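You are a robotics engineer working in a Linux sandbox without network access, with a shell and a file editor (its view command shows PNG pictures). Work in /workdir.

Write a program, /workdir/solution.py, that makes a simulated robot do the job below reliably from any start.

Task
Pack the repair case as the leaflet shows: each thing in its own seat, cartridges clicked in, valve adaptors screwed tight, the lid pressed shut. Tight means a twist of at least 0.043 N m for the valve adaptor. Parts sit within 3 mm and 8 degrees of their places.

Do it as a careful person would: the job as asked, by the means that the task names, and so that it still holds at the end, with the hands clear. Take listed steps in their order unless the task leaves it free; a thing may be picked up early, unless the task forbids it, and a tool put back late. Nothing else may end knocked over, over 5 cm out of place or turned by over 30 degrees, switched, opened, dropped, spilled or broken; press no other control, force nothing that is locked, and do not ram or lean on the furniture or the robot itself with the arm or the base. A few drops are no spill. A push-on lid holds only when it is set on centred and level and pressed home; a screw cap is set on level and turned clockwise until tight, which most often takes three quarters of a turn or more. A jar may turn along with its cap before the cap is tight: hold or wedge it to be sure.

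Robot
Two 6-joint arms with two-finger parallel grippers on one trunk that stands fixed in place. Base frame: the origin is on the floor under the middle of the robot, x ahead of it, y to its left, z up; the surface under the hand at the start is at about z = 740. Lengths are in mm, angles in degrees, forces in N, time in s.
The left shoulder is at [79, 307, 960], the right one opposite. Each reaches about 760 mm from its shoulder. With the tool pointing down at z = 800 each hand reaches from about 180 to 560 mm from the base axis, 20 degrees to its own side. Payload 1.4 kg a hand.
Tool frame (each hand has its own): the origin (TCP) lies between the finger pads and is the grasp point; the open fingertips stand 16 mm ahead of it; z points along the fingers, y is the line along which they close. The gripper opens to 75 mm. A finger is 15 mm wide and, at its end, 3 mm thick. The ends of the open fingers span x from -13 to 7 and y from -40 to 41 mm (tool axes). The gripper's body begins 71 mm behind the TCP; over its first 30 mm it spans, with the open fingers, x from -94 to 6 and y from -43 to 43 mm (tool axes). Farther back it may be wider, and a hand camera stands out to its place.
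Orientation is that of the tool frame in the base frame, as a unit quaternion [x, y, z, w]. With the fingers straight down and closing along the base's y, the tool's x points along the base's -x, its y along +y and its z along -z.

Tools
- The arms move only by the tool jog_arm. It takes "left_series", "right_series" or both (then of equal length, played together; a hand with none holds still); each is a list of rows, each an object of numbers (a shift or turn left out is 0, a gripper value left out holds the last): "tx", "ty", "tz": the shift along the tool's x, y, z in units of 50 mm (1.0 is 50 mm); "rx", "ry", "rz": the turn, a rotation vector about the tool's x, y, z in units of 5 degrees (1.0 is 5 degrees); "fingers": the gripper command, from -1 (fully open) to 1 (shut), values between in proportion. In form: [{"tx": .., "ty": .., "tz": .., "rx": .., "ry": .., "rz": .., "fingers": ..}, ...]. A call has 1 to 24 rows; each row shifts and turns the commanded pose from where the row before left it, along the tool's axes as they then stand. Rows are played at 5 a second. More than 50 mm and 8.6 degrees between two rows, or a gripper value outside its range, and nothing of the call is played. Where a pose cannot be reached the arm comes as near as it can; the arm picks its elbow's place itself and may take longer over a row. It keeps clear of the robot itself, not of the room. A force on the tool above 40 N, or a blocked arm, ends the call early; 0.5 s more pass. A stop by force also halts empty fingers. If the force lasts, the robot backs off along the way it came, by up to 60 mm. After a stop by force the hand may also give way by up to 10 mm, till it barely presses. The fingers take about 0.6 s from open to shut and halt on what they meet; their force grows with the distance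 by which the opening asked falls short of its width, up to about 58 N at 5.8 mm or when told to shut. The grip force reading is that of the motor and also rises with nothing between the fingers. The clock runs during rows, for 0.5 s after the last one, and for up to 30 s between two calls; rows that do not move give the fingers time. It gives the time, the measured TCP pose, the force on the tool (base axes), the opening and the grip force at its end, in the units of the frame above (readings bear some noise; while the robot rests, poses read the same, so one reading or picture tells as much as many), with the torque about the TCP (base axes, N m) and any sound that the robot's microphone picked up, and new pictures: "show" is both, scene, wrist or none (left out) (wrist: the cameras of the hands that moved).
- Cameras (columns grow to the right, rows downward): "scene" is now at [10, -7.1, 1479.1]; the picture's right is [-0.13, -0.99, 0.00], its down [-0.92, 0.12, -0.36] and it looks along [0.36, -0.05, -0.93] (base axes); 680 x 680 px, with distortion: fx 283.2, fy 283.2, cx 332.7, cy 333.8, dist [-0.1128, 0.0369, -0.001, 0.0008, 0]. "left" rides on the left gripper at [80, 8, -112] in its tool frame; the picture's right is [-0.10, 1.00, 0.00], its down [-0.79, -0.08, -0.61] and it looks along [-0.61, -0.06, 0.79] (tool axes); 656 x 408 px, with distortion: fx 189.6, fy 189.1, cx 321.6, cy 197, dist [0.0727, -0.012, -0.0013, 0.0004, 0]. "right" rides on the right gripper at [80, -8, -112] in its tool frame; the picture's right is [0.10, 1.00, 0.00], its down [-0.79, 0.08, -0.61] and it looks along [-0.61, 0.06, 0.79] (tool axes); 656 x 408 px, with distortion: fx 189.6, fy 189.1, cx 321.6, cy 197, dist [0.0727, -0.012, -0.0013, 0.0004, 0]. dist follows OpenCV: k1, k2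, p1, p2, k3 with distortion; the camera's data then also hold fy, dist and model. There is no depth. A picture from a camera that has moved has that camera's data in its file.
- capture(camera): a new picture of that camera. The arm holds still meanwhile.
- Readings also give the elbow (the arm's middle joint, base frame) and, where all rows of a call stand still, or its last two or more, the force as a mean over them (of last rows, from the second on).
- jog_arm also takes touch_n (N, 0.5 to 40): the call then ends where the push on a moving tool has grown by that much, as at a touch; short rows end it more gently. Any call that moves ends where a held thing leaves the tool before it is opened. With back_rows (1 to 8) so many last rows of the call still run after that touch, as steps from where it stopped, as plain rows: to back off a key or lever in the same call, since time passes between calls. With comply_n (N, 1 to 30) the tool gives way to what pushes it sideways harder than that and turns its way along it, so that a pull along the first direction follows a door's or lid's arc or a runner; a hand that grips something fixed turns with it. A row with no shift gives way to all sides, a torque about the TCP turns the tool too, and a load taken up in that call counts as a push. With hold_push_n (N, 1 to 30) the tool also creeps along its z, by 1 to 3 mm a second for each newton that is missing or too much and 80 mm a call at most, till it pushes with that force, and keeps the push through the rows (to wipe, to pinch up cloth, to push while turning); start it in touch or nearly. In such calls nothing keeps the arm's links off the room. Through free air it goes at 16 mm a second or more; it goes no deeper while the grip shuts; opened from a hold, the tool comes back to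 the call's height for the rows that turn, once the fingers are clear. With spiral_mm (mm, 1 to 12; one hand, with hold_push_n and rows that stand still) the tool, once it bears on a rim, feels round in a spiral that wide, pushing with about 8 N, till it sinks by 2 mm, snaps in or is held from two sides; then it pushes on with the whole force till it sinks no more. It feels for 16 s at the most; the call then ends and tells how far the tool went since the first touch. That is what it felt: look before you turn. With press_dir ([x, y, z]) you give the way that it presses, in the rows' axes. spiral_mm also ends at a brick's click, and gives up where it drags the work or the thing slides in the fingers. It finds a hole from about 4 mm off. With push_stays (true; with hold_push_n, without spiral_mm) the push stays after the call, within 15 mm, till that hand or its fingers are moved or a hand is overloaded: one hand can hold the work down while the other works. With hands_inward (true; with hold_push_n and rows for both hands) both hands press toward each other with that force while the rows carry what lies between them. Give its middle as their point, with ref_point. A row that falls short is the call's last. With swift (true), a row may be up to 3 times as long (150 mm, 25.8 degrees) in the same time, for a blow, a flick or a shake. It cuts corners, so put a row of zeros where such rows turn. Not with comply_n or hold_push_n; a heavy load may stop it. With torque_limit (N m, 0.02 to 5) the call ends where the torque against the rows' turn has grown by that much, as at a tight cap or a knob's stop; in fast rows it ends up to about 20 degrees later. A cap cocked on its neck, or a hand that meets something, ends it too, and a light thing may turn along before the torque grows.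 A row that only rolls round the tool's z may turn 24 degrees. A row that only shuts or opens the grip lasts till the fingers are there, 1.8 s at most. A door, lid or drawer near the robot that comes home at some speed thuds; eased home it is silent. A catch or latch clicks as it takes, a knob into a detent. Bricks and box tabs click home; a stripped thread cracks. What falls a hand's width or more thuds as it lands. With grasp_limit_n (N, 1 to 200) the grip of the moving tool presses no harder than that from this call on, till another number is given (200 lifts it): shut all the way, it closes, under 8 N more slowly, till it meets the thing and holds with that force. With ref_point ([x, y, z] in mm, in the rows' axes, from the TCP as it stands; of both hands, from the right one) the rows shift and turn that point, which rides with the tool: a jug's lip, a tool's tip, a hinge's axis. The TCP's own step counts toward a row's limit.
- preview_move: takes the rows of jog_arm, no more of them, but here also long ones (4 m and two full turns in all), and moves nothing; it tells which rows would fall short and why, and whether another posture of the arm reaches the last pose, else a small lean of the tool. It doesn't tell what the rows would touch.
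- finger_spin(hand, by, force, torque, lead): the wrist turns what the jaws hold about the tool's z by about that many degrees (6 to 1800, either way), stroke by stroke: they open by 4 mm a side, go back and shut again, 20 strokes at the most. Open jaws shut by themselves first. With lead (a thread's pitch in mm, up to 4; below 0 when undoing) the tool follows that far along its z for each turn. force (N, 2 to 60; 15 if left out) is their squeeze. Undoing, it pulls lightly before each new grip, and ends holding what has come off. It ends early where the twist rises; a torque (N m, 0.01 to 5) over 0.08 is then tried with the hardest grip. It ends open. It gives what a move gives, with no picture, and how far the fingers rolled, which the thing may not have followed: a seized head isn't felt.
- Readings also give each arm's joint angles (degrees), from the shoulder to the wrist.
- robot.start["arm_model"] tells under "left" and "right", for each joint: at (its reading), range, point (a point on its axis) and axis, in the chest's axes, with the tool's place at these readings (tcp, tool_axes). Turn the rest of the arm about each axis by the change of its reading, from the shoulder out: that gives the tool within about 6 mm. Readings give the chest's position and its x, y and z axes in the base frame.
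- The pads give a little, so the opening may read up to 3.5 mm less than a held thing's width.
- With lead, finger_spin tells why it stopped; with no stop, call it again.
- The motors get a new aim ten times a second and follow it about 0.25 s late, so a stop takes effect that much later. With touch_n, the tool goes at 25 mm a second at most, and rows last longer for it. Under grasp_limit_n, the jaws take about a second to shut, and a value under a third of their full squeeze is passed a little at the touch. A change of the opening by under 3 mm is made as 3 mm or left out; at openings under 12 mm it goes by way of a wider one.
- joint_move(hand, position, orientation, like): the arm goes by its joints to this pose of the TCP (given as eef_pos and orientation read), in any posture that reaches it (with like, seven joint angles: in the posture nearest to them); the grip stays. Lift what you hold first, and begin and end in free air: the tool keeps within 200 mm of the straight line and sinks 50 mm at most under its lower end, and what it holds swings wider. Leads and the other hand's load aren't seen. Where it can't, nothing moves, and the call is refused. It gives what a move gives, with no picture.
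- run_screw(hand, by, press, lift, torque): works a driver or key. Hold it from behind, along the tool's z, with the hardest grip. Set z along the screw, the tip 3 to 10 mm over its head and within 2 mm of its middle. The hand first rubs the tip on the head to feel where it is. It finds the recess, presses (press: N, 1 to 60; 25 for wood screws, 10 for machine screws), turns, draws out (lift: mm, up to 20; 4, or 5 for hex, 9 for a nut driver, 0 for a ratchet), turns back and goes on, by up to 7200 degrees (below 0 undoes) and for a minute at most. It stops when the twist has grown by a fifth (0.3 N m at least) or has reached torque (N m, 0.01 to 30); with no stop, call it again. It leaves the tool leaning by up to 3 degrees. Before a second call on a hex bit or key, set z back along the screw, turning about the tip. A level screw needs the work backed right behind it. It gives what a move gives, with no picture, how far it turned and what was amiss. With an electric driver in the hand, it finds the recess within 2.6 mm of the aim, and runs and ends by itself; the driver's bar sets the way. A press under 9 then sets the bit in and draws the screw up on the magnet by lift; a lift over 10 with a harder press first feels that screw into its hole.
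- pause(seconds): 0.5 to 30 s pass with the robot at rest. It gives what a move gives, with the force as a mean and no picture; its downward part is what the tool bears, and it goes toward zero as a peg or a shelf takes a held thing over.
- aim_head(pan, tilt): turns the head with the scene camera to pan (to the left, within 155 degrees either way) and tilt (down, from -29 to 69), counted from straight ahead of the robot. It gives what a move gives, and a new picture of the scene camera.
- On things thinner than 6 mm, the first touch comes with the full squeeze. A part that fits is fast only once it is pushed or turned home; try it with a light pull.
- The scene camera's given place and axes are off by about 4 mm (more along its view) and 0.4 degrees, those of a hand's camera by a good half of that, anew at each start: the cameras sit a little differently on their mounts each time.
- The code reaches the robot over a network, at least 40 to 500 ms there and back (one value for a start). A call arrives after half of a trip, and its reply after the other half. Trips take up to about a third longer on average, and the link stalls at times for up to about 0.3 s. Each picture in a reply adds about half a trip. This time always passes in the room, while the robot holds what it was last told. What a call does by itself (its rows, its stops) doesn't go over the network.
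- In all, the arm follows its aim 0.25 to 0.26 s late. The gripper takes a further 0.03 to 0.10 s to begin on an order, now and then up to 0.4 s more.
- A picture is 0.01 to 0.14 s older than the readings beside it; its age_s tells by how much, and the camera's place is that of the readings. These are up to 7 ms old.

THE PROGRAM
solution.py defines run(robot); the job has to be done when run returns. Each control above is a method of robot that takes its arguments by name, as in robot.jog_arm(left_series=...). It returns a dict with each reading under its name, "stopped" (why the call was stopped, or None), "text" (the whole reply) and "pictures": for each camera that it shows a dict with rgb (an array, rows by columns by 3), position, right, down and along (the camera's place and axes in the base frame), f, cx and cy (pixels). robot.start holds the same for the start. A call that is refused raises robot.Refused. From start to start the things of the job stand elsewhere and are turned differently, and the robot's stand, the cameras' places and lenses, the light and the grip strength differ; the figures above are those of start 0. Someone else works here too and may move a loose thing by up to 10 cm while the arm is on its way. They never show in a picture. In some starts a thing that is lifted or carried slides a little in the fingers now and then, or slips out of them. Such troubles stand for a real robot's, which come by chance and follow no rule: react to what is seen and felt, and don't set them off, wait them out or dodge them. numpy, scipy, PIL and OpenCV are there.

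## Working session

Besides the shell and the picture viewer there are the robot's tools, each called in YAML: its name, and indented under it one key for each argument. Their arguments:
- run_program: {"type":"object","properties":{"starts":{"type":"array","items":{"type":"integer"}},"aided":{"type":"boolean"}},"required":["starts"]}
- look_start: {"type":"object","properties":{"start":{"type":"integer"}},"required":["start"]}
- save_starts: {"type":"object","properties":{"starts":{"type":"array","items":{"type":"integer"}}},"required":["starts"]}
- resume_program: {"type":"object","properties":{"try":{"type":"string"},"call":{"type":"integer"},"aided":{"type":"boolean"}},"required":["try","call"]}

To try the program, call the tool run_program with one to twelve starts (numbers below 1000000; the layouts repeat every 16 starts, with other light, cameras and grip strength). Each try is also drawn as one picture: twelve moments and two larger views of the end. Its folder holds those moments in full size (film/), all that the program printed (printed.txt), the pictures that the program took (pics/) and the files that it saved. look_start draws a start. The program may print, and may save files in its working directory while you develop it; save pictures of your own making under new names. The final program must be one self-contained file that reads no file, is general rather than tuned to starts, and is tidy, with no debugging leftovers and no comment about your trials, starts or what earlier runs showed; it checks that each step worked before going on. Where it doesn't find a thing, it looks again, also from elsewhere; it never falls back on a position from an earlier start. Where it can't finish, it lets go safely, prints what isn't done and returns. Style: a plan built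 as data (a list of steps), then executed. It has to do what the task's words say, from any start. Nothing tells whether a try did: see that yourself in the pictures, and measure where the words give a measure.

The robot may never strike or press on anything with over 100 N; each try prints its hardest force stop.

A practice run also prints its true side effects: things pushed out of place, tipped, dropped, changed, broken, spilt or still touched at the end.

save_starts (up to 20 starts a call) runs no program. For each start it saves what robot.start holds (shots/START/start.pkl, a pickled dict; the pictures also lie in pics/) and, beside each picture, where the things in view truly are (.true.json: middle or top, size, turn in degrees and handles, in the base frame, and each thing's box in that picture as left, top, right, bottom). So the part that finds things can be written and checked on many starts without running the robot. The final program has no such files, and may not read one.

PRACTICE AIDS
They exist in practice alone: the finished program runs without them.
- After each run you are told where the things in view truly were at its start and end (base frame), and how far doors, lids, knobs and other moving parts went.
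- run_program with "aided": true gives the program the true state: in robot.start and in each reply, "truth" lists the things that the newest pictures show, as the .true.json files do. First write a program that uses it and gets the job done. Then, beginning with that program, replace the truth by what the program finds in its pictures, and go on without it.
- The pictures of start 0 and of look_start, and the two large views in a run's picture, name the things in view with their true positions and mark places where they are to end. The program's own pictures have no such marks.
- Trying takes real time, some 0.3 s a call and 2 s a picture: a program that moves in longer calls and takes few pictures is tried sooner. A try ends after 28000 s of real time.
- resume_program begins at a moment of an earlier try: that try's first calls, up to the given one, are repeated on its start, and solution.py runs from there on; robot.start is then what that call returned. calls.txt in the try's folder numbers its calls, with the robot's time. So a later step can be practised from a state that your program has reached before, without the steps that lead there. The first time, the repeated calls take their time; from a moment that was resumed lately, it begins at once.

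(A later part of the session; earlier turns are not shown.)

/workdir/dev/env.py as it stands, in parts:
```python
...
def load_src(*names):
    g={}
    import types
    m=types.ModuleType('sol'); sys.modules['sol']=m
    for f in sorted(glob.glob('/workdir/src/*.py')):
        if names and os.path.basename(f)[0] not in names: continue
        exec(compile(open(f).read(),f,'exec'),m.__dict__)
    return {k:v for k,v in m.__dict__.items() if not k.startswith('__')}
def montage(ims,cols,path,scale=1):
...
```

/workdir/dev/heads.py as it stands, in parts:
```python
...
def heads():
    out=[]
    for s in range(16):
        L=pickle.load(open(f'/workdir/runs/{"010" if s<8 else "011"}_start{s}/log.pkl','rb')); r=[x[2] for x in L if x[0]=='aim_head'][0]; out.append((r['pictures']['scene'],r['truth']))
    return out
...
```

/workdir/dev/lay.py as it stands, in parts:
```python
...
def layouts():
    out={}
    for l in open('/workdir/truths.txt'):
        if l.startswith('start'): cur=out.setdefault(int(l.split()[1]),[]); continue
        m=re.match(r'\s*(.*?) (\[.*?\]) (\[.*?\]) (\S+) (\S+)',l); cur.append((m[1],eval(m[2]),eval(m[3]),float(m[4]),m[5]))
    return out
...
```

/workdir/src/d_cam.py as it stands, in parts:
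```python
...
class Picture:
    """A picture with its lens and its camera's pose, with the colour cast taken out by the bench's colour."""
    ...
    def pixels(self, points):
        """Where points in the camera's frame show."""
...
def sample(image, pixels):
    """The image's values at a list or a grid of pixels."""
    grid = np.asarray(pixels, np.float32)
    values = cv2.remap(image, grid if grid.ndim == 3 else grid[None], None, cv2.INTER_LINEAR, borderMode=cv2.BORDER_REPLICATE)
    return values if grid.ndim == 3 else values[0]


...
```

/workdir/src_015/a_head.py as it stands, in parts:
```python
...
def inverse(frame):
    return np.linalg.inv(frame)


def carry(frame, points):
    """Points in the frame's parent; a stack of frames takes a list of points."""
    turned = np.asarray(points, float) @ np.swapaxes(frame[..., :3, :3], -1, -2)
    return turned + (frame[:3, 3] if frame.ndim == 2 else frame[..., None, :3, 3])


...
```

```bash
cd /workdir && cat src/k_grasp.py src/l_bench.py src/m_hands.py
```

```text
# ---------------------------------------------------------------- choosing grasps

PINCH = np.array([-1.0, 0.0, 7.5])
TILT_STEP = 7.5
RELAY_COST = 6.0
HOVER = 42.0


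def grasps_of(kind):
    """Tool poses in a thing's frame, in rows of growing tilt, and what each costs."""
    steps = 18 if kind.topples else 7
    along, side = np.array(kind.holds).T[..., None]
    tilt = TILT_STEP * np.arange(-steps, steps + 1)
    grasps = shift(along) @ turn_z(side) @ turn_y(-tilt) @ DOWN @ pose(-PINCH)
    tips = carry(grasps, FINGER_SPOTS)[..., 2].min(-1)
    height = np.where(np.abs(tilt) < 55, kind.tips - tips, kind.tips + 5)
    return shift(z=height) @ grasps, np.abs(along) / 12 + 2 * (side == 90) + 0 * tilt


def grounded(tools, opening):
    """Tool poses raised or lowered till the fingertips touch the bench."""
    return shift(z=-lowest(tools, finger_spots(opening))) @ tools


def rated(arm, tools, opening, terrain, leeway=0.0):
    """How awkward tool poses are for an arm, for rough and for fine work: infinite where it does not get there or meets something.

    A stretched arm trembles.
    """
    cost = np.full((2, *tools.shape[:-2]), np.inf)
    fit = (tools[..., 2, 2] < -0.6) & (np.abs(tools[..., 2, 1]) < 0.2)
    slack = np.minimum(*(joint_room(arm.solve(shift(z=z) @ tools[fit])) for z in (0, HOVER))) + leeway
    fit[fit], slack = slack > 3.5, slack[slack > 3.5]
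    body, elbow = terrain.room(carry(tools[fit], BODY_SPOTS)) + leeway, arm.solve(tools[fit])[:, 2]
    opening = np.broadcast_to(opening, fit.shape)[fit]
    snug, wide = (terrain.room(carry(tools[fit], finger_spots(opening + more)), tight=True) + 0.5 for more in (0, 8))
    rough = lean_of(tools[fit] @ DOWN) / 12 + 16 / slack + 25 / np.maximum(body, 2) + 1.5 * (wide < 0) - np.minimum(snug, 0)
    rough = np.where((body > 2) & (snug > -1.5 - 3 * leeway), rough + (np.maximum(52 - elbow, 0) / 12) ** 2, np.inf)
    cost[:, fit] = rough, rough + (np.maximum(62 - elbow, 0) / 6) ** 2
    return cost


def seat_costs(arm, kind, place, grasps, terrain, leeway=0.0):
    """How awkward it is to hold a thing in its seat, for each of its spins."""
    tools = place @ turn_z(np.reshape(kind.spins, (-1,) + (1,) * (grasps.ndim - 2))) @ grasps
    lean = lean_of(tools @ DOWN)
    cost = rated(arm, tools, kind.width_for(grasps) + 5, terrain, leeway)[1] + (lean / 14) ** 2
    return np.where((kind.name == "valve adaptor") & (lean > 1 + 2 * leeway), np.inf, cost)


@dataclass
class Move:
    """Where an arm takes a thing and, unless it goes straight to its seat, where the tool sets it down and how it then rests."""
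    cost: float
    arm: Arm
    take: np.ndarray
    leave: np.ndarray = None
    rest: np.ndarray = None


def plan_move(arms, thing, place, terrain, spots, shunned=()):
    """The next move on the cheapest way of a thing to a place, by way of free spots on the bench if need be."""
    kind = thing.kind
    grasps, grasp_cost = grasps_of(kind)
    spins, widths = turn_z(np.reshape(kind.spins, (-1, 1, 1))), kind.width_for(grasps)

    def table(arm, rest):
        tools = grounded(rest @ spins @ grasps, kind.width)
        cost = rated(arm, tools, widths + 12, terrain) + grasp_cost
        for other, tool in shunned:
            apart = to_six(inverse(tool) @ tools.reshape(-1, 4, 4)).reshape(*cost.shape[1:], 6)
            cost += 7 * (other is arm) * (norm(apart[..., :3]) < 30) * (norm(apart[..., 3:]) < 25)
        return cost.min(1), cost.argmin(1)

    def tables(rest):
        return map(np.array, zip(*(table(arm, rest) for arm in arms)))

    seating = np.array([seat_costs(arm, kind, place, grasps, terrain).min(0) for arm in arms])
    onward = np.stack([np.full_like(seating, np.inf), seating], 1)
    taking, take_spins = tables(thing.pose)
    rests = [shift(*spot, BENCH_Z) @ turn_z(yaw) @ rest for spot in spots for way, rest in enumerate(kind.rests())
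             for yaw in range(0, 360 // (2 if len(kind.spins) == 2 else 1), 30 if way or kind.spins != ROUND else 360)]
    if rests and (taking + onward).min() > seating.min() + RELAY_COST + 3:
        costs, rest_spins = map(np.array, zip(*map(tables, rests)))
        leans = np.arange(-2, 3) if kind.name == "valve adaptor" else np.arange(-1, 2) if kind.topples else np.arange(1)
        tilts = np.clip(np.arange(costs.shape[-1])[:, None] + leans, 0, costs.shape[-1] - 1)
        detour = np.array([norm(rest[:2, 3] - thing.pose[:2, 3]) + norm(rest[:2, 3] - place[:2, 3]) for rest in rests]) / 400
        leaving = costs[:, :, 0][..., tilts] + 0.8 * np.abs(leans) + RELAY_COST + detour[:, None, None, None, None]
        for _ in range(3):
            by_way = leaving + (costs + onward).min((1, 2, 3, 4))[:, None, None, None, None]
            onward[:, 0] = by_way.min((0, 4))
    total = taking + onward
    if np.isinf(total.min()):
        return None
    which, direct, hold, tilt = best = np.unravel_index(total.argmin(), total.shape)
    move = Move(total[best], arms[which], thing.pose @ spins[take_spins[best], 0, 0] @ grasps[hold, tilt])
    if not direct:
        rest, lean = np.unravel_index(by_way[:, which, hold, tilt].argmin(), (len(rests), len(leans)))
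        tilt, move.rest = tilts[tilt, lean], rests[rest]
        move.leave = move.rest @ spins[rest_spins[rest, which, 0, hold, tilt], 0, 0] @ grasps[hold, tilt]
    return move


# ---------------------------------------------------------------- what is on the bench

class Bench:
    """The case, the things and the fixtures, as they were last seen."""

    def __init__(self):
        self.case, self.things = None, []
        self.fixtures = np.zeros(MAP_SHAPE, np.uint8)
        self.firm = np.zeros(MAP_SHAPE, bool)
        stamp(self.fixtures, DECK, MAP_CORNER, base=BENCH_Z)
        for side in SIGNS:
            cv2.circle(self.fixtures, (arm_base(side)[:2] - MAP_CORNER).astype(int).tolist(), 112, 255, -1)

    def move_case(self, case):
        for thing in self.things:
            if thing.seat is not None:
                thing.pose = case @ inverse(self.case) @ thing.pose
        self.case = case

    def meshes(self, *but):
        return [thing.mesh for thing in self.things if thing not in but]

    def terrain(self, *but):
        return Terrain(self.fixtures, self.meshes(*but) + ([] if self.case is None else [CASE_MESH.moved(self.case)]))

    def free_spots(self, thing, terrain, toward, count=10):
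        """Places with room to set a thing down, well within reach and spread out."""
        spots = np.mgrid[250:540:20, -560:561:20].reshape(2, -1).T
        radius = thing.kind.size.max() / 2 + 24
        blocked = ((terrain.tight > 0) | ~self.firm).astype(np.uint8)
        columns, rows = (spots - MAP_CORNER).T
        room = cv2.distanceTransform(1 - blocked, cv2.DIST_L2, 3)[rows, columns]
        reach = np.array([norm(spots - arm_base(side)[:2]) for side in SIGNS])
        cost = (norm(spots - thing.pose[:2, 3]) + norm(spots - toward[:2])) / 4 + np.abs(reach - 380).min(0) / 3
        cost = np.where(room > radius, cost - 2 * np.minimum(room - radius, 30), np.inf)
        chosen = []
        while len(chosen) < count:
            shared = np.where(reach.max(0) < 470, cost, np.inf)
            best = (shared if len(chosen) % 2 and np.isfinite(shared).any() else cost).argmin()
            if np.isinf(cost[best]):
                break
            chosen.append(spots[best])
            cost[norm(spots - spots[best]) < 70] = np.inf
        return chosen


# ---------------------------------------------------------------- taking and placing

FINE = (1.6, 1.0, 0.7)
SEARCH = [(0, 0), (0, 0), (0.9, 0), (-0.9, 0), (0, 0.9), (0, -0.9), (1.8, 0), (-1.8, 0)]


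def meeting_point(sightings, height, height_spread, size):
    """The point that agrees best with some lines of sight, each from an eye to a measured point, and with a height."""
    normal = np.diag([0, 0, height_spread ** -2])
    pull = normal @ [0, 0, height]
    for (eye, point), spread in zip(sightings[::-1], (0.4, 1.0)):
        along = np.outer(point - eye, point - eye) / norm(point - eye) ** 2
        weight = (np.eye(3) - along) / spread ** 2 + along / (220 / size) ** 2
        normal, pull = normal + weight, pull + weight @ point
    return np.linalg.solve(normal, pull)


@dataclass
class Load:
    """A thing in the fingers: the tool's pose in its frame, and where and how the hand's camera last measured it."""
    thing: Thing
    grasp: np.ndarray
    opening: float
    measured_at: np.ndarray = None
    imprint: Imprint = None

    @property
    def foot(self):
        return inverse(self.grasp)[:3, 3]

    def pose(self, tool):
        return tool @ inverse(self.grasp)


class Hands:
    """Moves of the two arms over the bench."""

    def __init__(self, robot):
        self.robot, self.bench = robot, Bench()
        self.arms = [Arm(robot, side) for side in SIGNS]

    def travel(self, arm, goal, pace=28.0):
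        """Go up, across and down to a tool pose, with the other arm out of the way."""
        for other in self.arms:
            if other is not arm and not other.parked and not np.allclose(goal, parking(arm.side)):
                self.park(other)
        if not arm.in_step:
            arm.glide(shift(z=np.clip(BENCH_Z + 110 - arm.tool[2, 3], 0, 45)) @ arm.tool)
            arm.regain_step()
        arm.parked = False
        arm.recall_frame(goal[:3, 3])
        spots, load = [BODY_SPOTS, finger_spots(arm.opening)[::4]], arm.load
        if load:
            spots.append(carry(inverse(load.grasp), spots_on(load.thing.kind.mesh, 8)))
        joints = route(arm, goal, np.vstack(spots), self.bench.terrain(load and load.thing))
        if joints is None:
            raise Trouble("there is no free way for the arm")
        self.check(arm, arm.follow(paced(arm.side, joints, pace)))

    def check(self, arm, played=True):
        if arm.load and arm.opening < 0.6 * arm.load.opening:
            raise Trouble(f"the {arm.load.thing.kind.name} has left the fingers")
        if not played:
            raise Trouble("the arm was stopped")

    def park(self, arm):
        if not arm.parked:
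            self.travel(arm, parking(arm.side), 40)
            arm.parked = True

    def calibrate(self):
        """Look at the empty case from many postures, to learn how the arms and their cameras truly stand."""
        def view_of_case(arm):
            picture = arm.look()
            start = slide(picture, paint_case, picture.view_of(bench.case), 3, 45)
            return match(picture, paint_case, start, [30, 30, 30, 5, 5, 5], (4, 3, 2, *FINE))

        bench, sightings, mounts, first = self.bench, [], {arm: arm.mount for arm in self.arms}, self.bench.case
        for arm in self.arms:
            for number, tool in enumerate(viewpoints(arm, bench.case[:3, 3], bench.terrain(), 6)):
                self.travel(arm, tool, 40)
                if number == 0:
                    mounts[arm] = arm.mount = find_mount(arm)
                    posture, sways = arm.joints, []
                    for way in (1, -1, 1):
                        arm.follow(posture - np.outer([1, 2, 2, 2, 1, 0], way * (USUAL_PLAY > 0)))
                        view = view_of_case(arm).view
                        sways.append((arm.readings + arm.offsets, way, view))
                    arm.play = fit_play(arm, sways)
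                    arm.slack = -arm.play / 2
                    mark("play", play=arm.play * 10, sways=sways)
                found = view_of_case(arm)
                if found.score > 0.5:
                    sightings.append((arm, arm.joints - arm.offsets, found.view))
                    bench.case = fit_arms(self.arms, sightings, mounts, first)

    def sight_case(self, arm):
        """Measure the case in a hand's picture; it also shows how high and level the hand truly is."""
        bench, picture = self.bench, arm.look()
        if arm.load:
            arm.load.thing.pose = arm.load.pose(arm.tool)
        clear = picture.without(bench.meshes(), 3)
        focus = shift(*np.clip(carry(inverse(bench.case), arm.tool[:3, 3])[:2], np.negative(CASE_HALF), CASE_HALF))
        view = picture.view_of(bench.case)
        found = match(clear, paint_case, view, [8, 8, 6, 1.5, 1.5, 3], (3.0, *FINE))
        for reach in (30, 80):
            if found.score < 0.6:
                found = match(clear, paint_case, slide(clear, paint_case, view, 4, reach), [30, 30, 10, 3, 3, 10], (6, 4, 3, 2, *FINE))
        mark("case", score=found.score, change=to_six(inverse(focus) @ inverse(view) @ found.view @ focus))
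        if found.score < 0.6:
            raise Trouble("the case is not where it was")
        seen = picture.camera @ found.view
        level = shift(*(seen @ focus)[:2, 3], BENCH_Z) @ turn_z(yaw_of(seen)) @ inverse(focus)
        arm.correct(level @ inverse(seen))
        picture.camera = arm.tool @ arm.mount
        bench.move_case(level)
        return picture

    def backdrop(self, picture, thing):
        """What the picture would show of the case without a thing."""
        image = picture.rgb.copy()
        drawing = paint_case(picture, picture.view_of(self.bench.case), 2)
        if drawing is not None:
            inside = drawing.cover > 0.5
            image[drawing.window][inside] = cv2.GaussianBlur(drawing.colour, (0, 0), 0.4)[inside]
            image[drawing.window][~inside] = BENCH_COLOUR
        return image

    def sight_load(self, arm, slipped=False):
        """Measure, over the bare bench, how the held thing sits in the fingers."""
        load, whole = arm.load, arm.look()
        kind, picture = load.thing.kind, whole.without(self.bench.meshes(load.thing), 0)
        guess, across = load.pose(arm.tool), turn_z(yaw_of(arm.tool, 1) - 90)[:3, :3]
        turning = 0.01 if kind.spins == ROUND else 0.5
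        found, score = measured(picture, kind.mesh, guess, [2, 0.7, 3 if slipped else 0.6, 0.7, 2.5, turning], FINE, across)
        if slipped or score < 0.55:
            wide = measured(picture, kind.mesh, guess, [5, 1, 5, 2, 20, turning], (3, 2.2, *FINE), across, 12)
            found, score = wide if wide[1] > score + 0.06 else (found, score)
        mark("load", side=arm.side, kind=kind.name, guess=guess, found=found, score=score, camera=picture.camera, tool=arm.tool)
        if score < 0.3 and not slipped:
            found = guess
        elif score < 0.3:
            raise Trouble(f"the {kind.name} does not show in the fingers")
        load.thing.pose, load.grasp, load.measured_at = found, inverse(found) @ arm.tool, arm.tool
        load.imprint = Imprint(whole, load.thing.mesh)

    def sight_thing(self, arm, thing, reach):
        """The line of sight to a thing on the bench, whose pose is brought up to date."""
        picture = arm.look().without(self.bench.meshes(thing), 0)
        kind = thing.kind
        turning = 0.01 if kind.spins == ROUND and lean_of(thing.pose) < 45 else 12
        found, score = measured(picture, kind.mesh, thing.pose, [15, 15, 8, 0.05, 0.05, turning],
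                                (2.5, *FINE) if reach else FINE, reach=reach)
        mark("thing", side=arm.side, kind=kind.name, guess=thing.pose, found=found, score=score, camera=picture.camera, tool=arm.tool)
        if score < 0.45:
            raise Trouble(f"the {kind.name} is not where it was")
        sighting = picture.camera[:3, 3], carry(found, kind.centre)
        height = thing.centre[2]
        centre = meeting_point([sighting], height, 2.5, kind.size.max())
        thing.pose = shift(*(centre - sighting[1])[:2], height - sighting[1][2]) @ found
        return sighting

    def take(self, arm, thing, tool, finely):
        """Look at a thing, feel for the bench beside it, and close the fingers on it: finely at the height that its seat
        asks for, else down at the bench. Tells whether it was where it was thought."""
        kind, grasp, before = thing.kind, inverse(thing.pose) @ tool, thing.pose
        terrain, width, low = self.bench.terrain(thing), float(kind.width_for(grasp)), grounded(tool, kind.width)
        opening = next((width + more for more in (30, 22, 16) if terrain.room(carry(low, finger_spots(width + more + 8)), True) > -1),
                       width + 12)
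        arm.open_to(opening)
        self.travel(arm, shift(z=HOVER) @ low)
        sightings = [self.sight_thing(arm, thing, 40)]
        change = to_six(inverse(before) @ thing.pose)
        if norm(change[:3]) > 25 or norm(change[3:]) > 12:
            return False
        self.check(arm, arm.glide(arm.raised(grounded(thing.pose @ grasp, opening), 11), 5))
        if not arm.touch_down(PINCH, lowest(arm.tool, finger_spots(arm.opening))):
            raise Trouble("the fingers did not find the bench")
        rise = np.array([0, 0, -lowest(arm.tool, finger_spots(arm.opening))])
        arm.correct(pose(rise))
        sightings = [(eye + rise, point + rise) for eye, point in sightings]
        thing.pose = pose(meeting_point(sightings, thing.centre[2], 0.4, kind.size.max()) - thing.centre) @ thing.pose
        mark("touch", rise=rise[2], side=arm.side, elbow=arm.joints[2], lean=lean_of(arm.tool @ DOWN), finely=finely)
        sightings.append(self.sight_thing(arm, thing, 8))
        centre = meeting_point(sightings, thing.centre[2], 0.4, kind.size.max())
        arm.correct(shift(z=thing.centre[2] - centre[2]))
        thing.pose = shift(*(centre - thing.centre)[:2]) @ thing.pose
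        tool = thing.pose @ grasp if finely else grounded(thing.pose @ grasp, opening)
        if finely:
            arm.trim(PINCH, carry(tool, PINCH), yaw_of(tool, 1), aside=0.7, high=1.3)
            if kind.ribbed:
                width = 8.0
                arm.open_to(12.5)
                arm.touch_down(PINCH, 2.5)
        elif norm((carry(arm.tool, PINCH) - carry(tool, PINCH))[:2]) > 2.5:
            arm.sink(PINCH, -10)
            arm.trim(PINCH, carry(tool, PINCH), yaw_of(tool, 1), aside=1.5)
            arm.touch_down(PINCH, lowest(arm.tool, finger_spots(arm.opening)))
        arm.shut(kind.grip)
        self.hold(arm, thing, width)
        if finely:
            self.sight_load(arm)
        return True

    def hold(self, arm, thing, width):
        """Note that the fingers have drawn a thing to their middle and squared it, and lift it."""
        kind, heading, pinch = thing.kind, yaw_of(arm.tool, 1), carry(arm.tool, PINCH)
        mark("shut", opening=arm.opening, off=(inverse(thing.pose) @ arm.tool @ pose(PINCH))[:2, 3], tips=lowest(arm.tool, finger_spots(arm.opening)))
        if not 0.4 * width < arm.opening < width + 3:
            arm.open_to(kind.width + 20)
            raise Trouble(f"the fingers missed the {kind.name}")
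        if kind.spins != ROUND or lean_of(thing.pose) > 45:
            heading -= wrapped(heading - yaw_of(thing.pose, 1), 90)
        squaring = cv2.Rodrigues(np.cross(turn_z(heading)[:3, 0], arm.tool[:3, 1]))[0]
        squared = pose(pinch, squaring) @ pose(-pinch) @ thing.pose
        aside = carry(inverse(arm.tool) @ squared, kind.centre)[1]
        arm.load, thing.seat = Load(thing, inverse(squared) @ arm.tool @ shift(y=aside), arm.opening), None
        above = shift(z=32) @ arm.tool
        self.check(arm, arm.sink(PINCH, -9) and arm.glide(above))

    def let_go(self, arm, more=8.0):
        thing = arm.load.thing
        thing.pose = arm.load.pose(arm.tool)
        arm.open_to(arm.opening + more)
        arm.load = None
        arm.glide(shift(z=HOVER) @ arm.tool, 2.5)
        return thing

    def set_down(self, arm, tool, rest):
        """Stand the held thing on the bench, from a tool pose that leaves it resting as given."""
        load, thing = arm.load, arm.load.thing
        held = np.vstack([carry(inverse(load.grasp), thing.kind.outline), finger_spots(arm.opening)])
        tool = shift(z=-lowest(tool, held)) @ tool
        self.travel(arm, arm.raised(tool, 18))
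        arm.touch_down(load.foot, lowest(arm.tool, held))
        self.check(arm)
        arm.correct(shift(z=-lowest(arm.tool, held)))
        self.let_go(arm, 18)
        lying = lean_of(rest) > 45
        turn = 0.0 if thing.kind.spins == ROUND and not lying else wrapped(yaw_of(thing.pose, 2 * lying) - yaw_of(rest, 2 * lying))
        centre = carry(rest, thing.kind.centre)
        thing.pose = shift(*thing.centre[:2]) @ turn_z(turn) @ shift(*-centre[:2]) @ rest

    def gap(self, arm, mouth):
        """How high the held thing's lowest point is over a pose in the case."""
        return carry(inverse(self.bench.case @ mouth) @ arm.load.pose(arm.tool), arm.load.thing.kind.outline)[:, 2].min()

    def still_held(self, arm, picture):
        load = arm.load
        mark("held", side=arm.side, kind=load.thing.kind.name, found=load.pose(arm.tool), camera=picture.camera, case=self.bench.case,
             likeness=load.imprint.likeness(picture))
        return load.imprint.fits(picture)

    def line_up(self, arm, mouth, offset):
        """Bring the held thing to where the shoulder alone takes it into the mouth of its seat. Tells whether it has stayed in the fingers as it was."""
        load, kind = arm.load, arm.load.thing.kind
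        for _ in range(10):
            if not self.still_held(arm, self.sight_case(arm)):
                return False
            target = self.bench.case @ mouth
            goal = target[:3, 3] + turn_z(yaw_of(arm.tool))[:3, :2] @ offset
            heading = None if kind.spins == ROUND else yaw_of(target @ load.grasp, 1)
            change = arm.change_to(load.foot, goal, heading)
            landing = inverse(target) @ load.pose(arm.tool_at(arm.joints + change))
            uneven = np.abs(landing[2, :2]) @ kind.size[:2]
            rough = not 1.5 < self.gap(arm, mouth) < 20 or np.abs(change[3:5]).max() > 2.5 or uneven > 2.5 or lean_of(landing) > 3
            mark("over", gap=self.gap(arm, mouth), change=change * [1, 1, 1, 4.2, 2.9, 1], lean=lean_of(landing), rough=rough)
            if rough:
                self.check(arm, arm.glide(arm.raised(target @ load.grasp, 10), 2.5))
            if arm.trim(load.foot, goal, heading) < 0.9 and not rough:
                return True
        raise Trouble(f"the {kind.name} cannot be brought over its seat")

    def insert(self, arm, seat):
        """Bring the held thing over its seat by the hand's camera and lower it in. Returns its place in the case."""
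        bench, load, kind = self.bench, arm.load, arm.load.thing.kind
        mouth = None
        for offset in SEARCH:
            if mouth is None:
                cost = seat_costs(arm, kind, bench.case @ seat, load.grasp, bench.terrain(load.thing), leeway=2.5)
                if np.isinf(cost).all():
                    raise Trouble(f"the {kind.name} cannot get to its seat as it is held")
                mouth = seat @ turn_z(kind.spins[cost.argmin()]) @ shift(z=kind.rim)
                self.travel(arm, arm.raised(bench.case @ mouth @ load.grasp, 15))
            if self.line_up(arm, mouth, offset):
                entry = min(kind.rim, 4.5)
                self.check(arm, arm.sink(load.foot, self.gap(arm, mouth) + entry, kind.rim - entry + 1, firmly=True))
                picture = self.sight_case(arm)
                gap = self.gap(arm, mouth)
                mark("sunk", elbow=arm.joints[2], lean=lean_of(arm.tool @ DOWN), gap=gap, off=to_six(inverse(bench.case @ mouth) @ load.pose(arm.tool)))
                unmoved = self.still_held(arm, picture)
                if unmoved and gap < -0.6 * kind.rim:
                    return mouth @ shift(z=-kind.rim)
                if unmoved and abs(gap) < 2.5:
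                    ray = load.thing.centre - picture.camera[:3, 3]
                    load.grasp = inverse(pose(-gap * ray / ray[2]) @ load.pose(arm.tool)) @ arm.tool
                arm.sink(load.foot, min(gap, 0) - 11)
                if unmoved:
                    continue
            self.travel(arm, load.measured_at)
            self.sight_load(arm, slipped=True)
            mouth = None
        raise Trouble(f"the {kind.name} does not go into its seat")
```

```bash
cd /workdir; cat dev/wrap.py; cat dev/show.py; cat dev/ov.py; cat dev/env.py; cat build.sh
```

```text
# ================= dev wrapper
import pickle as _pk, time as _tm, traceback as _tb
class _Log:
    def __init__(s,r): s._r=r; s.start=r.start; s.Refused=r.Refused; s.log=[('start',{},r.start)]; s.tag=''
    def __getattr__(s,name):
        def f(**k):
            try: out=getattr(s._r,name)(**k)
            except s.Refused as e: s.log.append((name,k,str(e))); raise
            s.log.append((name,k,out)); return out
        return f
NOTES=[]
def mark(tag,**k): NOTES.append((tag,len(_ROBOT.log)-1,k))
_run=run
def run(robot):
    global _ROBOT
    _ROBOT=_Log(robot); t=_tm.time()
    try: _run(_ROBOT)
    except Exception: print(_tb.format_exc()[-1500:])
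    finally:
        _pk.dump(_ROBOT.log,open('log.pkl','wb')); _pk.dump(NOTES,open('notes.pkl','wb')); print('real',round(_tm.time()-t),'cpu',round(_tm.process_time()))
from env import *
import numpy as np
np.set_printoptions(linewidth=220,suppress=True,precision=1)
globals().update(load_src('a'))
def f(b): return ' '.join(f'{x:.1f}'.replace('0.','.') if abs(x)<1 else f'{x:.1f}' if abs(x)<20 else f'{x:.0f}' for x in np.ravel(b))
def lines(d):
    for t,i,k in pickle.load(open(d+'/notes.pkl','rb')):
        if t in('load','thing'): e=k['found']@inverse(k['guess']); c=k['guess'][:3,3]; s=f"{t}{i} {k['score']:.2f} [{f(np.r_[carry(e,c)-c,to_six(e)[3:]])}]"
        elif t=='done': s=f'done{i}'
        elif t=='held': L=k['likeness']; s=f"held{i} {L[7]:.2f}"+(f"/{L.max():.2f}@{L.argmax()-7}" if L.argmax()!=7 else '')
        elif t=='case':
            if k['score']>.7 and '-v' not in sys.argv: continue
            s=f"case{i} {k['score']:.2f} [{f(k['change'])}]"
        else: s=f"{t}{i} "+' '.join((f'{a}={b}' if isinstance(b,(str,list)) else a*bool(b) if isinstance(b,(bool,np.bool_)) else f'{a}={f(b)}') for a,b in k.items() if not(isinstance(b,np.ndarray) and b.ndim>1) and a!='sways')
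        yield t,' '.join(s.split())
if __name__=='__main__':
    W=[w for w in sys.argv[2:] if w[0]!='-']; on=not W
    for t,s in lines(sys.argv[1]):
        if t=='begin': on=not W or any(w in s for w in W)
        if on: print(('\n' if t=='begin' else '')+s,end=' | ')
    print()
from env import *
import numpy as np, cv2
np.set_printoptions(linewidth=220,suppress=True,precision=1)
globals().update(load_src())
_C={}
def load_run(d):
    if d not in _C: _C.clear(); _C[d]=(pickle.load(open(d+'/log.pkl','rb')),pickle.load(open(d+'/notes.pkl','rb')))
    return _C[d]
def pic_at(log,i,side):
    for j in range(i,-1,-1):
        r=log[j][2]
        if isinstance(r,dict) and side in r.get('pictures',{}): return Picture(r['pictures'][side]),r
def outline(img,P,mesh,col,Z,lo):
    Q=object.__new__(Picture); vars(Q).update(vars(P)); Q.matrix=P.matrix.copy(); Q.matrix[:2]*=Z; Q.matrix[:2,2]+=(Z-1)/2-np.array(lo)*Z; Q.height,Q.width=img.shape[:2]
    d=draw(Q,mesh.moved(inverse(P.camera)),2,1)
    if d is None: return
    g=(d.colour.sum(2)/3+200*d.cover).astype(np.float32); e=(np.abs(cv2.Sobel(g,-1,1,0,ksize=1))+np.abs(cv2.Sobel(g,-1,0,1,ksize=1)))>22
    e=e&(d.cover>0.5)
    img[d.window][e]=0.4*img[d.window][e]+0.6*np.array(col)
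def tile(P,centre,meshes,half=55,Z=3,text='',gamma=0.75):
    c=P.pixels(carry(inverse(P.camera),centre)); lo=np.clip(np.rint(c-half).astype(int),0,[P.width-2*half,P.height-2*half])
    img=cv2.resize(P.rgb[lo[1]:lo[1]+2*half,lo[0]:lo[0]+2*half],None,fx=Z,fy=Z,interpolation=cv2.INTER_CUBIC); img=255*(np.clip(img,0,255)/255)**gamma
    for m,col in meshes: outline(img,P,m,col,Z,lo)
    img=np.clip(img,0,255).astype(np.uint8); cv2.putText(img,text,(3,13),0,0.45,(255,255,0),1); return img
def tiles(d,ids,case=False,half=55,Z=3,raw=False):
    log,notes=load_run(d); out=[]
    for t,i,k in notes:
        if i in ids and 'camera' in k:
            P,r=pic_at(log,i,k['side']); P.camera=k['camera']; K=KINDS[k['kind']]
            ms=[(K.mesh.moved(k['found']),(255,0,255))]+([(CASE_MESH.moved(k['case']),(0,255,255))] if case and 'case' in k else [])
            c=carry(k['found'],K.centre)
            if raw: out.append(tile(P,c,[],half,Z,f"{t}{i}"))
            out.append(tile(P,c,ms,half,Z,f"{t}{i} {k['score']:.2f}"))
    return out
if __name__=='__main__':
    a=sys.argv; ids=[int(x) for x in a[2:] if x.isdigit()]
    montage(tiles(a[1],ids,'case' in a,raw='raw' in a),4,'/workdir/v/ov.png')
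import glob,pickle,sys,os
from PIL import Image
def load_src(*names):
    g={}
    import types
    m=types.ModuleType('sol'); sys.modules['sol']=m
    for f in sorted(glob.glob('/workdir/src/*.py')):
        if names and os.path.basename(f)[0] not in names: continue
        exec(compile(open(f).read(),f,'exec'),m.__dict__)
    return {k:v for k,v in m.__dict__.items() if not k.startswith('__')}
def montage(ims,cols,path,scale=1):
    import numpy as np
    ims=[Image.fromarray(np.clip(i,0,255).astype('uint8')) for i in ims]
    if scale!=1: ims=[i.resize((int(i.width*scale),int(i.height*scale)),Image.BICUBIC) for i in ims]
    w=max(i.width for i in ims); h=max(i.height for i in ims)
    M=Image.new('RGB',(w*cols,h*((len(ims)+cols-1)//cols)))
    for k,i in enumerate(ims): M.paste(i,((k%cols)*w,(k//cols)*h))
    M.save(path)
#!/bin/bash
# usage: build.sh [dev files...]  (no args: final build)
cd /workdir
if [ $# -eq 0 ]; then cat src/*.py > solution.py; else cat src/*.py "$@" dev/wrap.py > solution.py; fi
python3 -c "import ast;ast.parse(open('/workdir/solution.py').read())" && wc -l solution.py
python3 dev/lint.py
```

```bash
cd /workdir/dev && cat heads.py | head -30; cat t3.py; python3 - <<'E'
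from heads import *
import inspect
print([k for k in globals() if k[0].islower() and k.startswith(('h','l'))][:30])
E
ls ../runs; ls ../v | head -80
```

```text
from env import *
def heads():
    out=[]
    for s in range(16):
        L=pickle.load(open(f'/workdir/runs/{"010" if s<8 else "011"}_start{s}/log.pkl','rb')); r=[x[2] for x in L if x[0]=='aim_head'][0]; out.append((r['pictures']['scene'],r['truth']))
    return out
if __name__=='__main__':
    globals().update(load_src())
    ims=[]
    for d,T in heads():
        P=Picture(d); x,y=np.mgrid[1050:50:-4,900:-900:-4]; ims.append(sample(P.rgb,P.pixels(carry(inverse(P.camera),np.stack([x,y,0*x+740],-1)))))
    montage(ims,4,'../v/a.png')
    out=pickle.load(open('../runs/010_start7/out.pkl','rb')); seen={}
    for y,yaw,tilt,x,txt,q in out: seen.setdefault((y,yaw,tilt),[]).append((x,txt))
    for k,v in seen.items():
        bad=[(x,t) for x,t in v if 'every row' not in t]; good=[x for x,t in v if 'every row' in t]; print(k,round(min(good)) if good else None, max(bad)[1][:110].replace('\n',' ') if bad else '')
from env import *
globals().update(load_src())
from heads import heads
import time
NM={'rim tape':'rim tape','patch tin':'patch tin','round spoke key':'spoke key','brake pad':'brake pad','marking chalk':'chalk','glue pot':'glue pot','inflator head':'inflator head','lamp cell':'lamp cell','gas cartridge':'cartridge','valve adaptor':'valve adaptor','tyre lever':'green lever'}
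class R: start=pickle.load(open('../shots/0/start.pkl','rb'))
arms=[Arm(R,s) for s in SIGNS]
fix=np.zeros(MAP_SHAPE,np.uint8); stamp(fix,DECK,MAP_CORNER,base=BENCH_Z)
from lay import layouts
for s,T in layouts().items():
    c=[t for t in T if t[0]=='repair case'][0]; case=shift(*c[1][:2],740)@turn_z(c[3]); th=[]
    for n,p,sz,yaw,tilt in T:
        if n in NM: k=KINDS[NM[n]]; th.append(Thing(k,shift(p[0],p[1],740)@turn_z(yaw+90*('pad' in n))@k.rests()[-1 if 'adaptor' in n else 0]))
    out=[]; t0=time.time(); order=list(KINDS); lv=iter(order[:3])
    for t in th:
        if 'lever' in t.kind.name: t.kind=KINDS[next(lv)]
    if not any('adaptor' in t.kind.name for t in th): th.append(Thing(KINDS['valve adaptor'],shift(330,-420,740)))
    th.sort(key=lambda t:order.index(t.kind.name)); used={}
    for t in th:
        i=used[t.kind]=used.get(t.kind,-1)+1; place=case@t.kind.seats[i]
        ter=Terrain(fix,[CASE_MESH.moved(case)]+[o.mesh for o in th if o is not t])
        sp=[(x,y) for x in(300,380,460) for y in(-300,-100,0,100,300) if ter.room(np.array([[x+a,y+b,741] for a in(-30,0,30) for b in(-30,0,30)]))>0]
        m=plan_move(arms,t,place,ter,sp); out.append(t.kind.name.split()[-1][:4]+':'+('X(%d,%d)'%tuple(t.pose[:2,3]) if m is None else f"{m.arm.side[0]}{m.cost:.0f}/{lean_of(m.take@DOWN):.0f}/{m.arm.solve(m.take)[2]:.0f}"+'*'*(m.leave is not None))); t.pose=place
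    print(s,c[1][:2],round(time.time()-t0),' '.join(out))
['load_src', 'heads']
002_start5
003_start5
004_start7
005_start7
006_start7
007_start10
008_start10
009_start26
010_start0
010_start1
010_start2
010_start3
010_start4
010_start5
010_start6
010_start7
011_start10
011_start11
011_start12
011_start13
011_start14
011_start15
011_start8
011_start9
012_start0
013_start0
014_start0
015_start0
016_start0
016_start10
016_start12
016_start3
017_start0
017_start10
017_start12
017_start3
a.png
an6.png
b.png
lay.png
lay2.png
ov.png
ov0.png
ov1.png
ov2.png
ov3.png
p.png
```

```bash
cd /workdir/dev && python3 - <<'E'
from heads import *
import numpy as np
globals().update(load_src())
ims=[]
for s,(d,T) in enumerate(heads()):
    L=[t for t in T if 'lid' in t['name']]; C=[t for t in T if 'repair' in t['name'] and 'lid' not in t['name']]
    A=[(t['centre'],t['yaw'],t['size']) for t in T if 'adaptor' in t['name']]
    print(s,[(t['centre'],t['yaw'],round(np.hypot(t['centre'][0]-60,t['centre'][1]+300))) for t in L],'case',[(t['centre'],t['yaw']) for t in C],A)
    P=Picture(d); x,y=np.mgrid[1000:100:-2.5,750:-850:-2.5]; ims.append(sample(P.rgb,P.pixels(carry(inverse(P.camera),np.stack([x,y,0*x+740],-1)))))
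print(L)
montage(ims[:12],3,'../v/a.png')
E
ls ../start0/pics ../pics | head -20
```

```text
0 [] case [([453.0, -204.0, 751.0], -90.0)] []
1 [] case [([485.0, -157.0, 751.0], 97.0)] []
2 [] case [([435.0, -79.0, 751.0], -85.0)] []
3 [] case [([434.0, -34.0, 751.0], 82.0)] []
4 [] case [([612.0, -37.0, 751.0], 96.0)] []
5 [] case [([490.0, -100.0, 751.0], -90.0)] []
6 [] case [([431.0, 4.0, 751.0], -1.0)] []
7 [] case [([326.0, 82.0, 751.0], -88.0)] []
8 [] case [([436.0, -111.0, 751.0], -106.0)] []
9 [] case [([462.0, -219.0, 751.0], -89.0)] []
10 [] case [([353.0, -64.0, 751.0], -90.0)] []
11 [] case [([380.0, -153.0, 751.0], -93.0)] []
12 [] case [([440.0, -100.0, 751.0], -90.0)] []
13 [] case [([390.0, -100.0, 751.0], -90.0)] []
14 [] case [([567.0, -117.0, 751.0], 96.0)] []
15 [] case [([484.0, -116.0, 751.0], 92.0)] []
[]
../pics:

../start0/pics:
000_left.json
000_left.png
000_right.json
000_right.png
000_scene.json
000_scene.png
```

View /workdir/v/a.png

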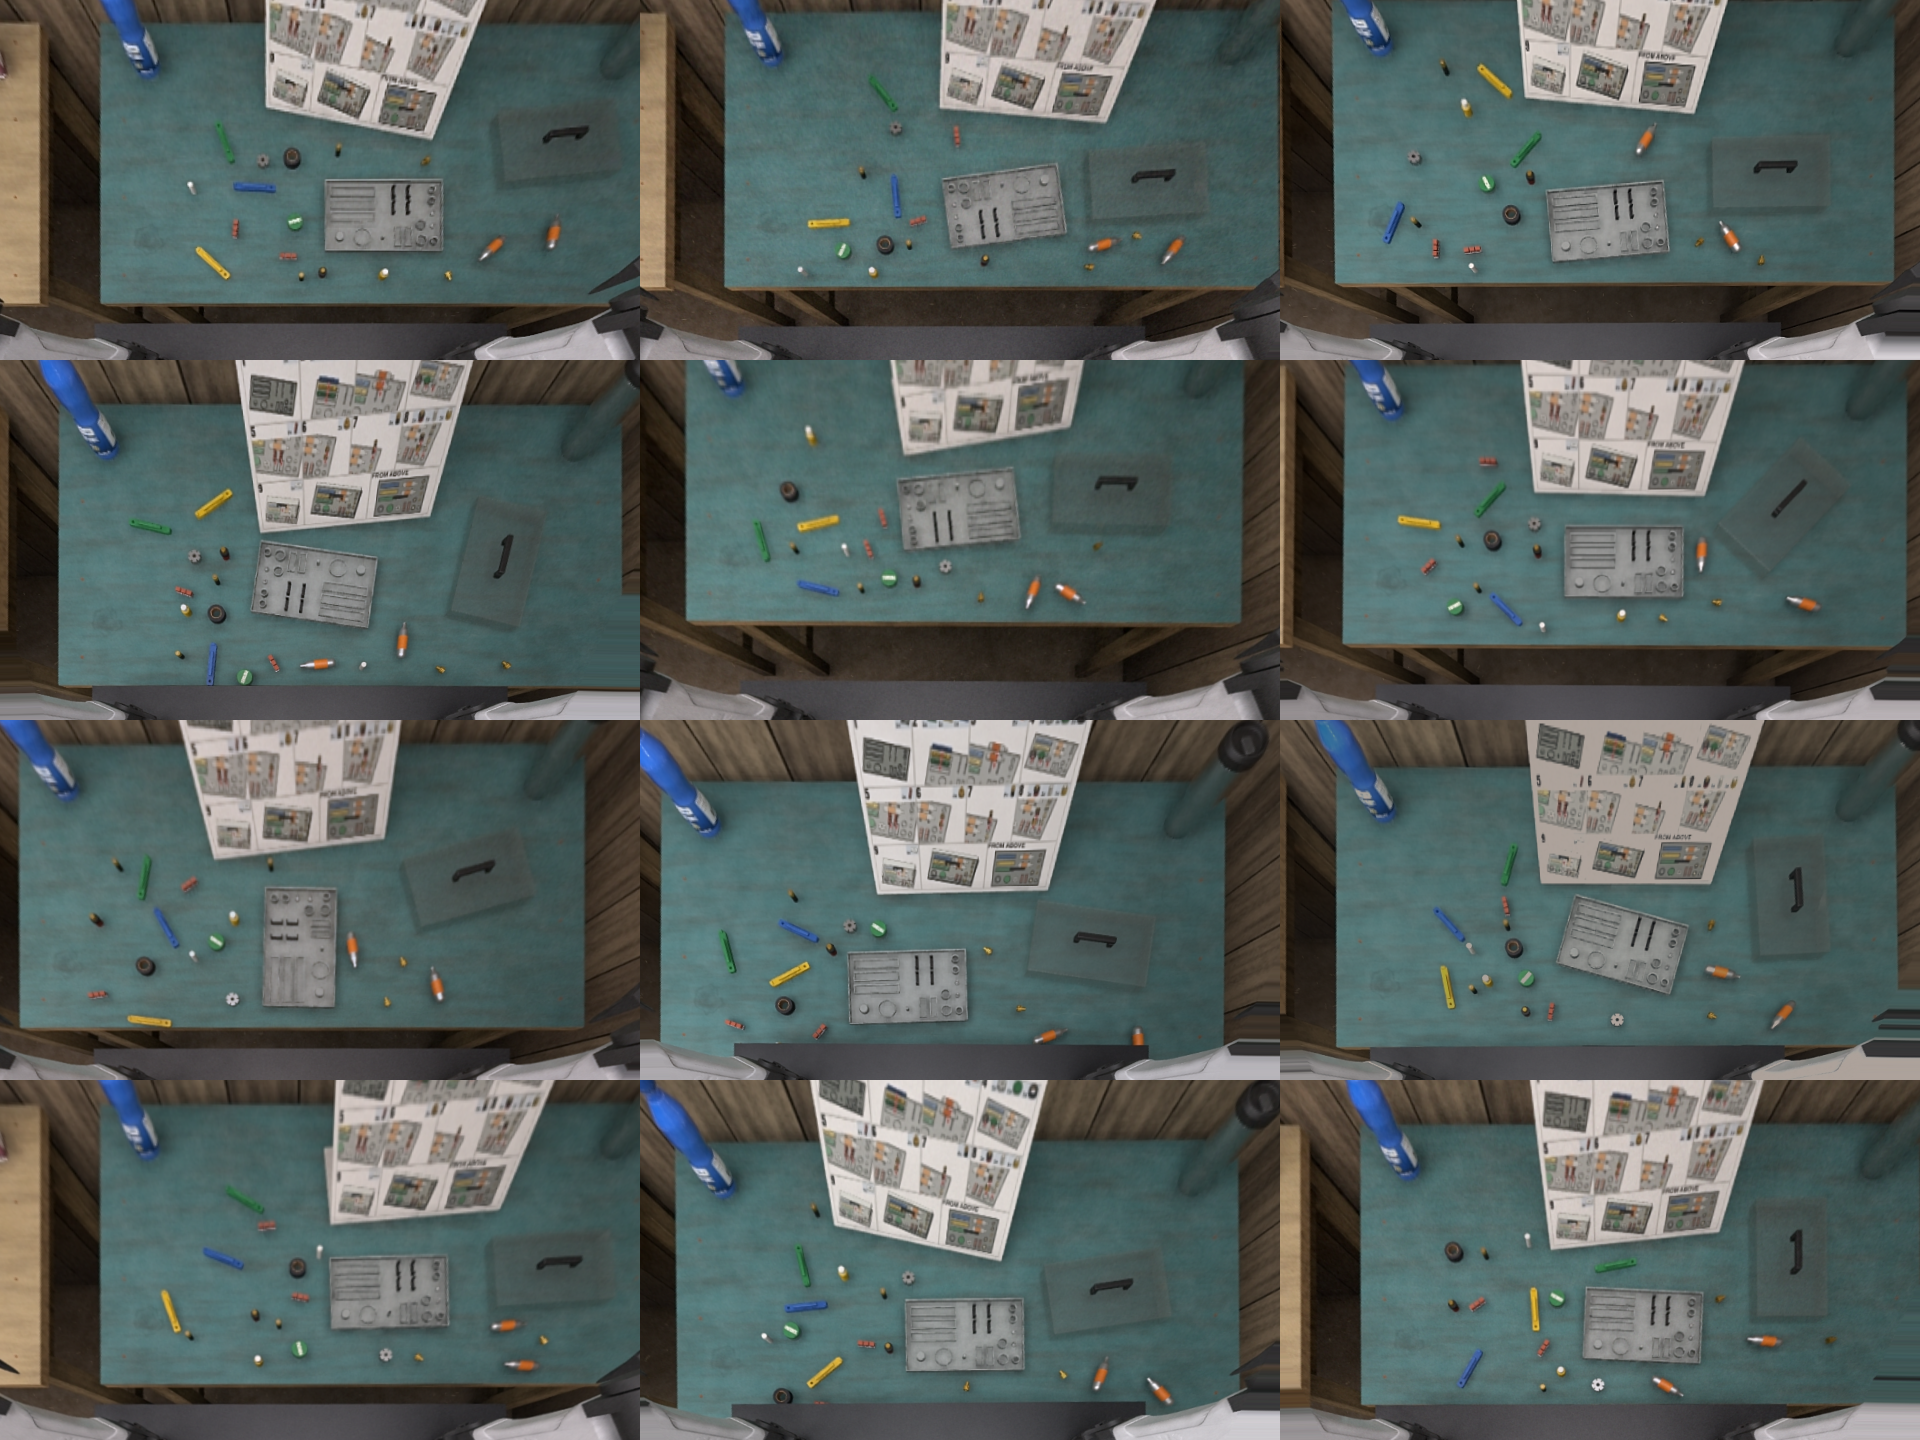

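```bash
cd /workdir/dev && cat lay.py; python3 - <<'E'
from lay import layouts
import numpy as np
for s,T in layouts().items():
    print(s,[(t[0],t[1],t[2],t[3],round(np.hypot(t[1][0]-60,t[1][1]+300))) for t in T if 'lid' in t[0] or 'adaptor' in t[0]])
E
grep -h -i "lid" ../truths.txt | head -20
```

```text
import re,numpy as np,cv2
def layouts():
    out={}
    for l in open('/workdir/truths.txt'):
        if l.startswith('start'): cur=out.setdefault(int(l.split()[1]),[]); continue
        m=re.match(r'\s*(.*?) (\[.*?\]) (\[.*?\]) (\S+) (\S+)',l); cur.append((m[1],eval(m[2]),eval(m[3]),float(m[4]),m[5]))
    return out
if __name__=='__main__':
    ims=[]; k=.27
    def px(x,y): return (int((750-y)*k),int((900-x)*k))
    for s,T in layouts().items():
        im=np.full((int(850*k),int(1500*k),3),255,'u1')
        for y in(300,-300):
            for r,c in((500,(0,200,0)),(617,(0,160,255))): cv2.circle(im,px(60,y),int(r*k),c,1)
        cv2.line(im,px(150,430),px(150,-430),(0,0,0),2)
        for n,p,sz,yaw,tilt in T:
            c,sn=np.cos(np.radians(yaw)),np.sin(np.radians(yaw))
            P=np.array([px(p[0]+c*a*sz[0]/2-sn*b*sz[1]/2,p[1]+sn*a*sz[0]/2+c*b*sz[1]/2) for a,b in((1,1),(1,-1),(-1,-1),(-1,1))])
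            col=(0,0,255) if 'adaptor' in n else (255,0,0) if 'lid' in n else (0,120,0) if 'cartr' in n else (60,60,60)
            if max(sz)>200: cv2.polylines(im,[P],True,col,1); cv2.line(im,px(*p[:2]),px(p[0]+c*100,p[1]+sn*100),col,1)
            else: cv2.fillPoly(im,[P],col)
        cv2.putText(im,str(s),(3,14),0,.5,(0,0,0)); cv2.rectangle(im,(0,0),im.shape[1::-1],(0,0,0)); ims.append(im)
    cv2.imwrite('../v/lay.png',np.vstack([np.hstack(ims[i:i+4]) for i in range(0,16,4)]))
    import pickle
    from PIL import Image
    M=Image.new('RGB',(4*450,4*300))
    for s in range(16):
        r=pickle.load(open(f'../shots/{s}/start.pkl','rb')); M.paste(Image.fromarray(r['pictures']['scene']['rgb'][60:460,40:640]).resize((450,300),Image.LANCZOS),(s%4*450,s//4*300))
    M.save('../v/lay2.png')
0 []
1 []
2 [('valve adaptor', [385.0, -305.0, 747.0], [15.0, 15.0, 20.0], -136.0, 325)]
3 []
4 []
5 [('valve adaptor', [353.0, -199.0, 747.0], [15.0, 15.0, 20.0], -31.0, 310)]
6 []
7 []
8 []
9 []
10 []
11 []
12 []
13 []
14 []
15 []
```

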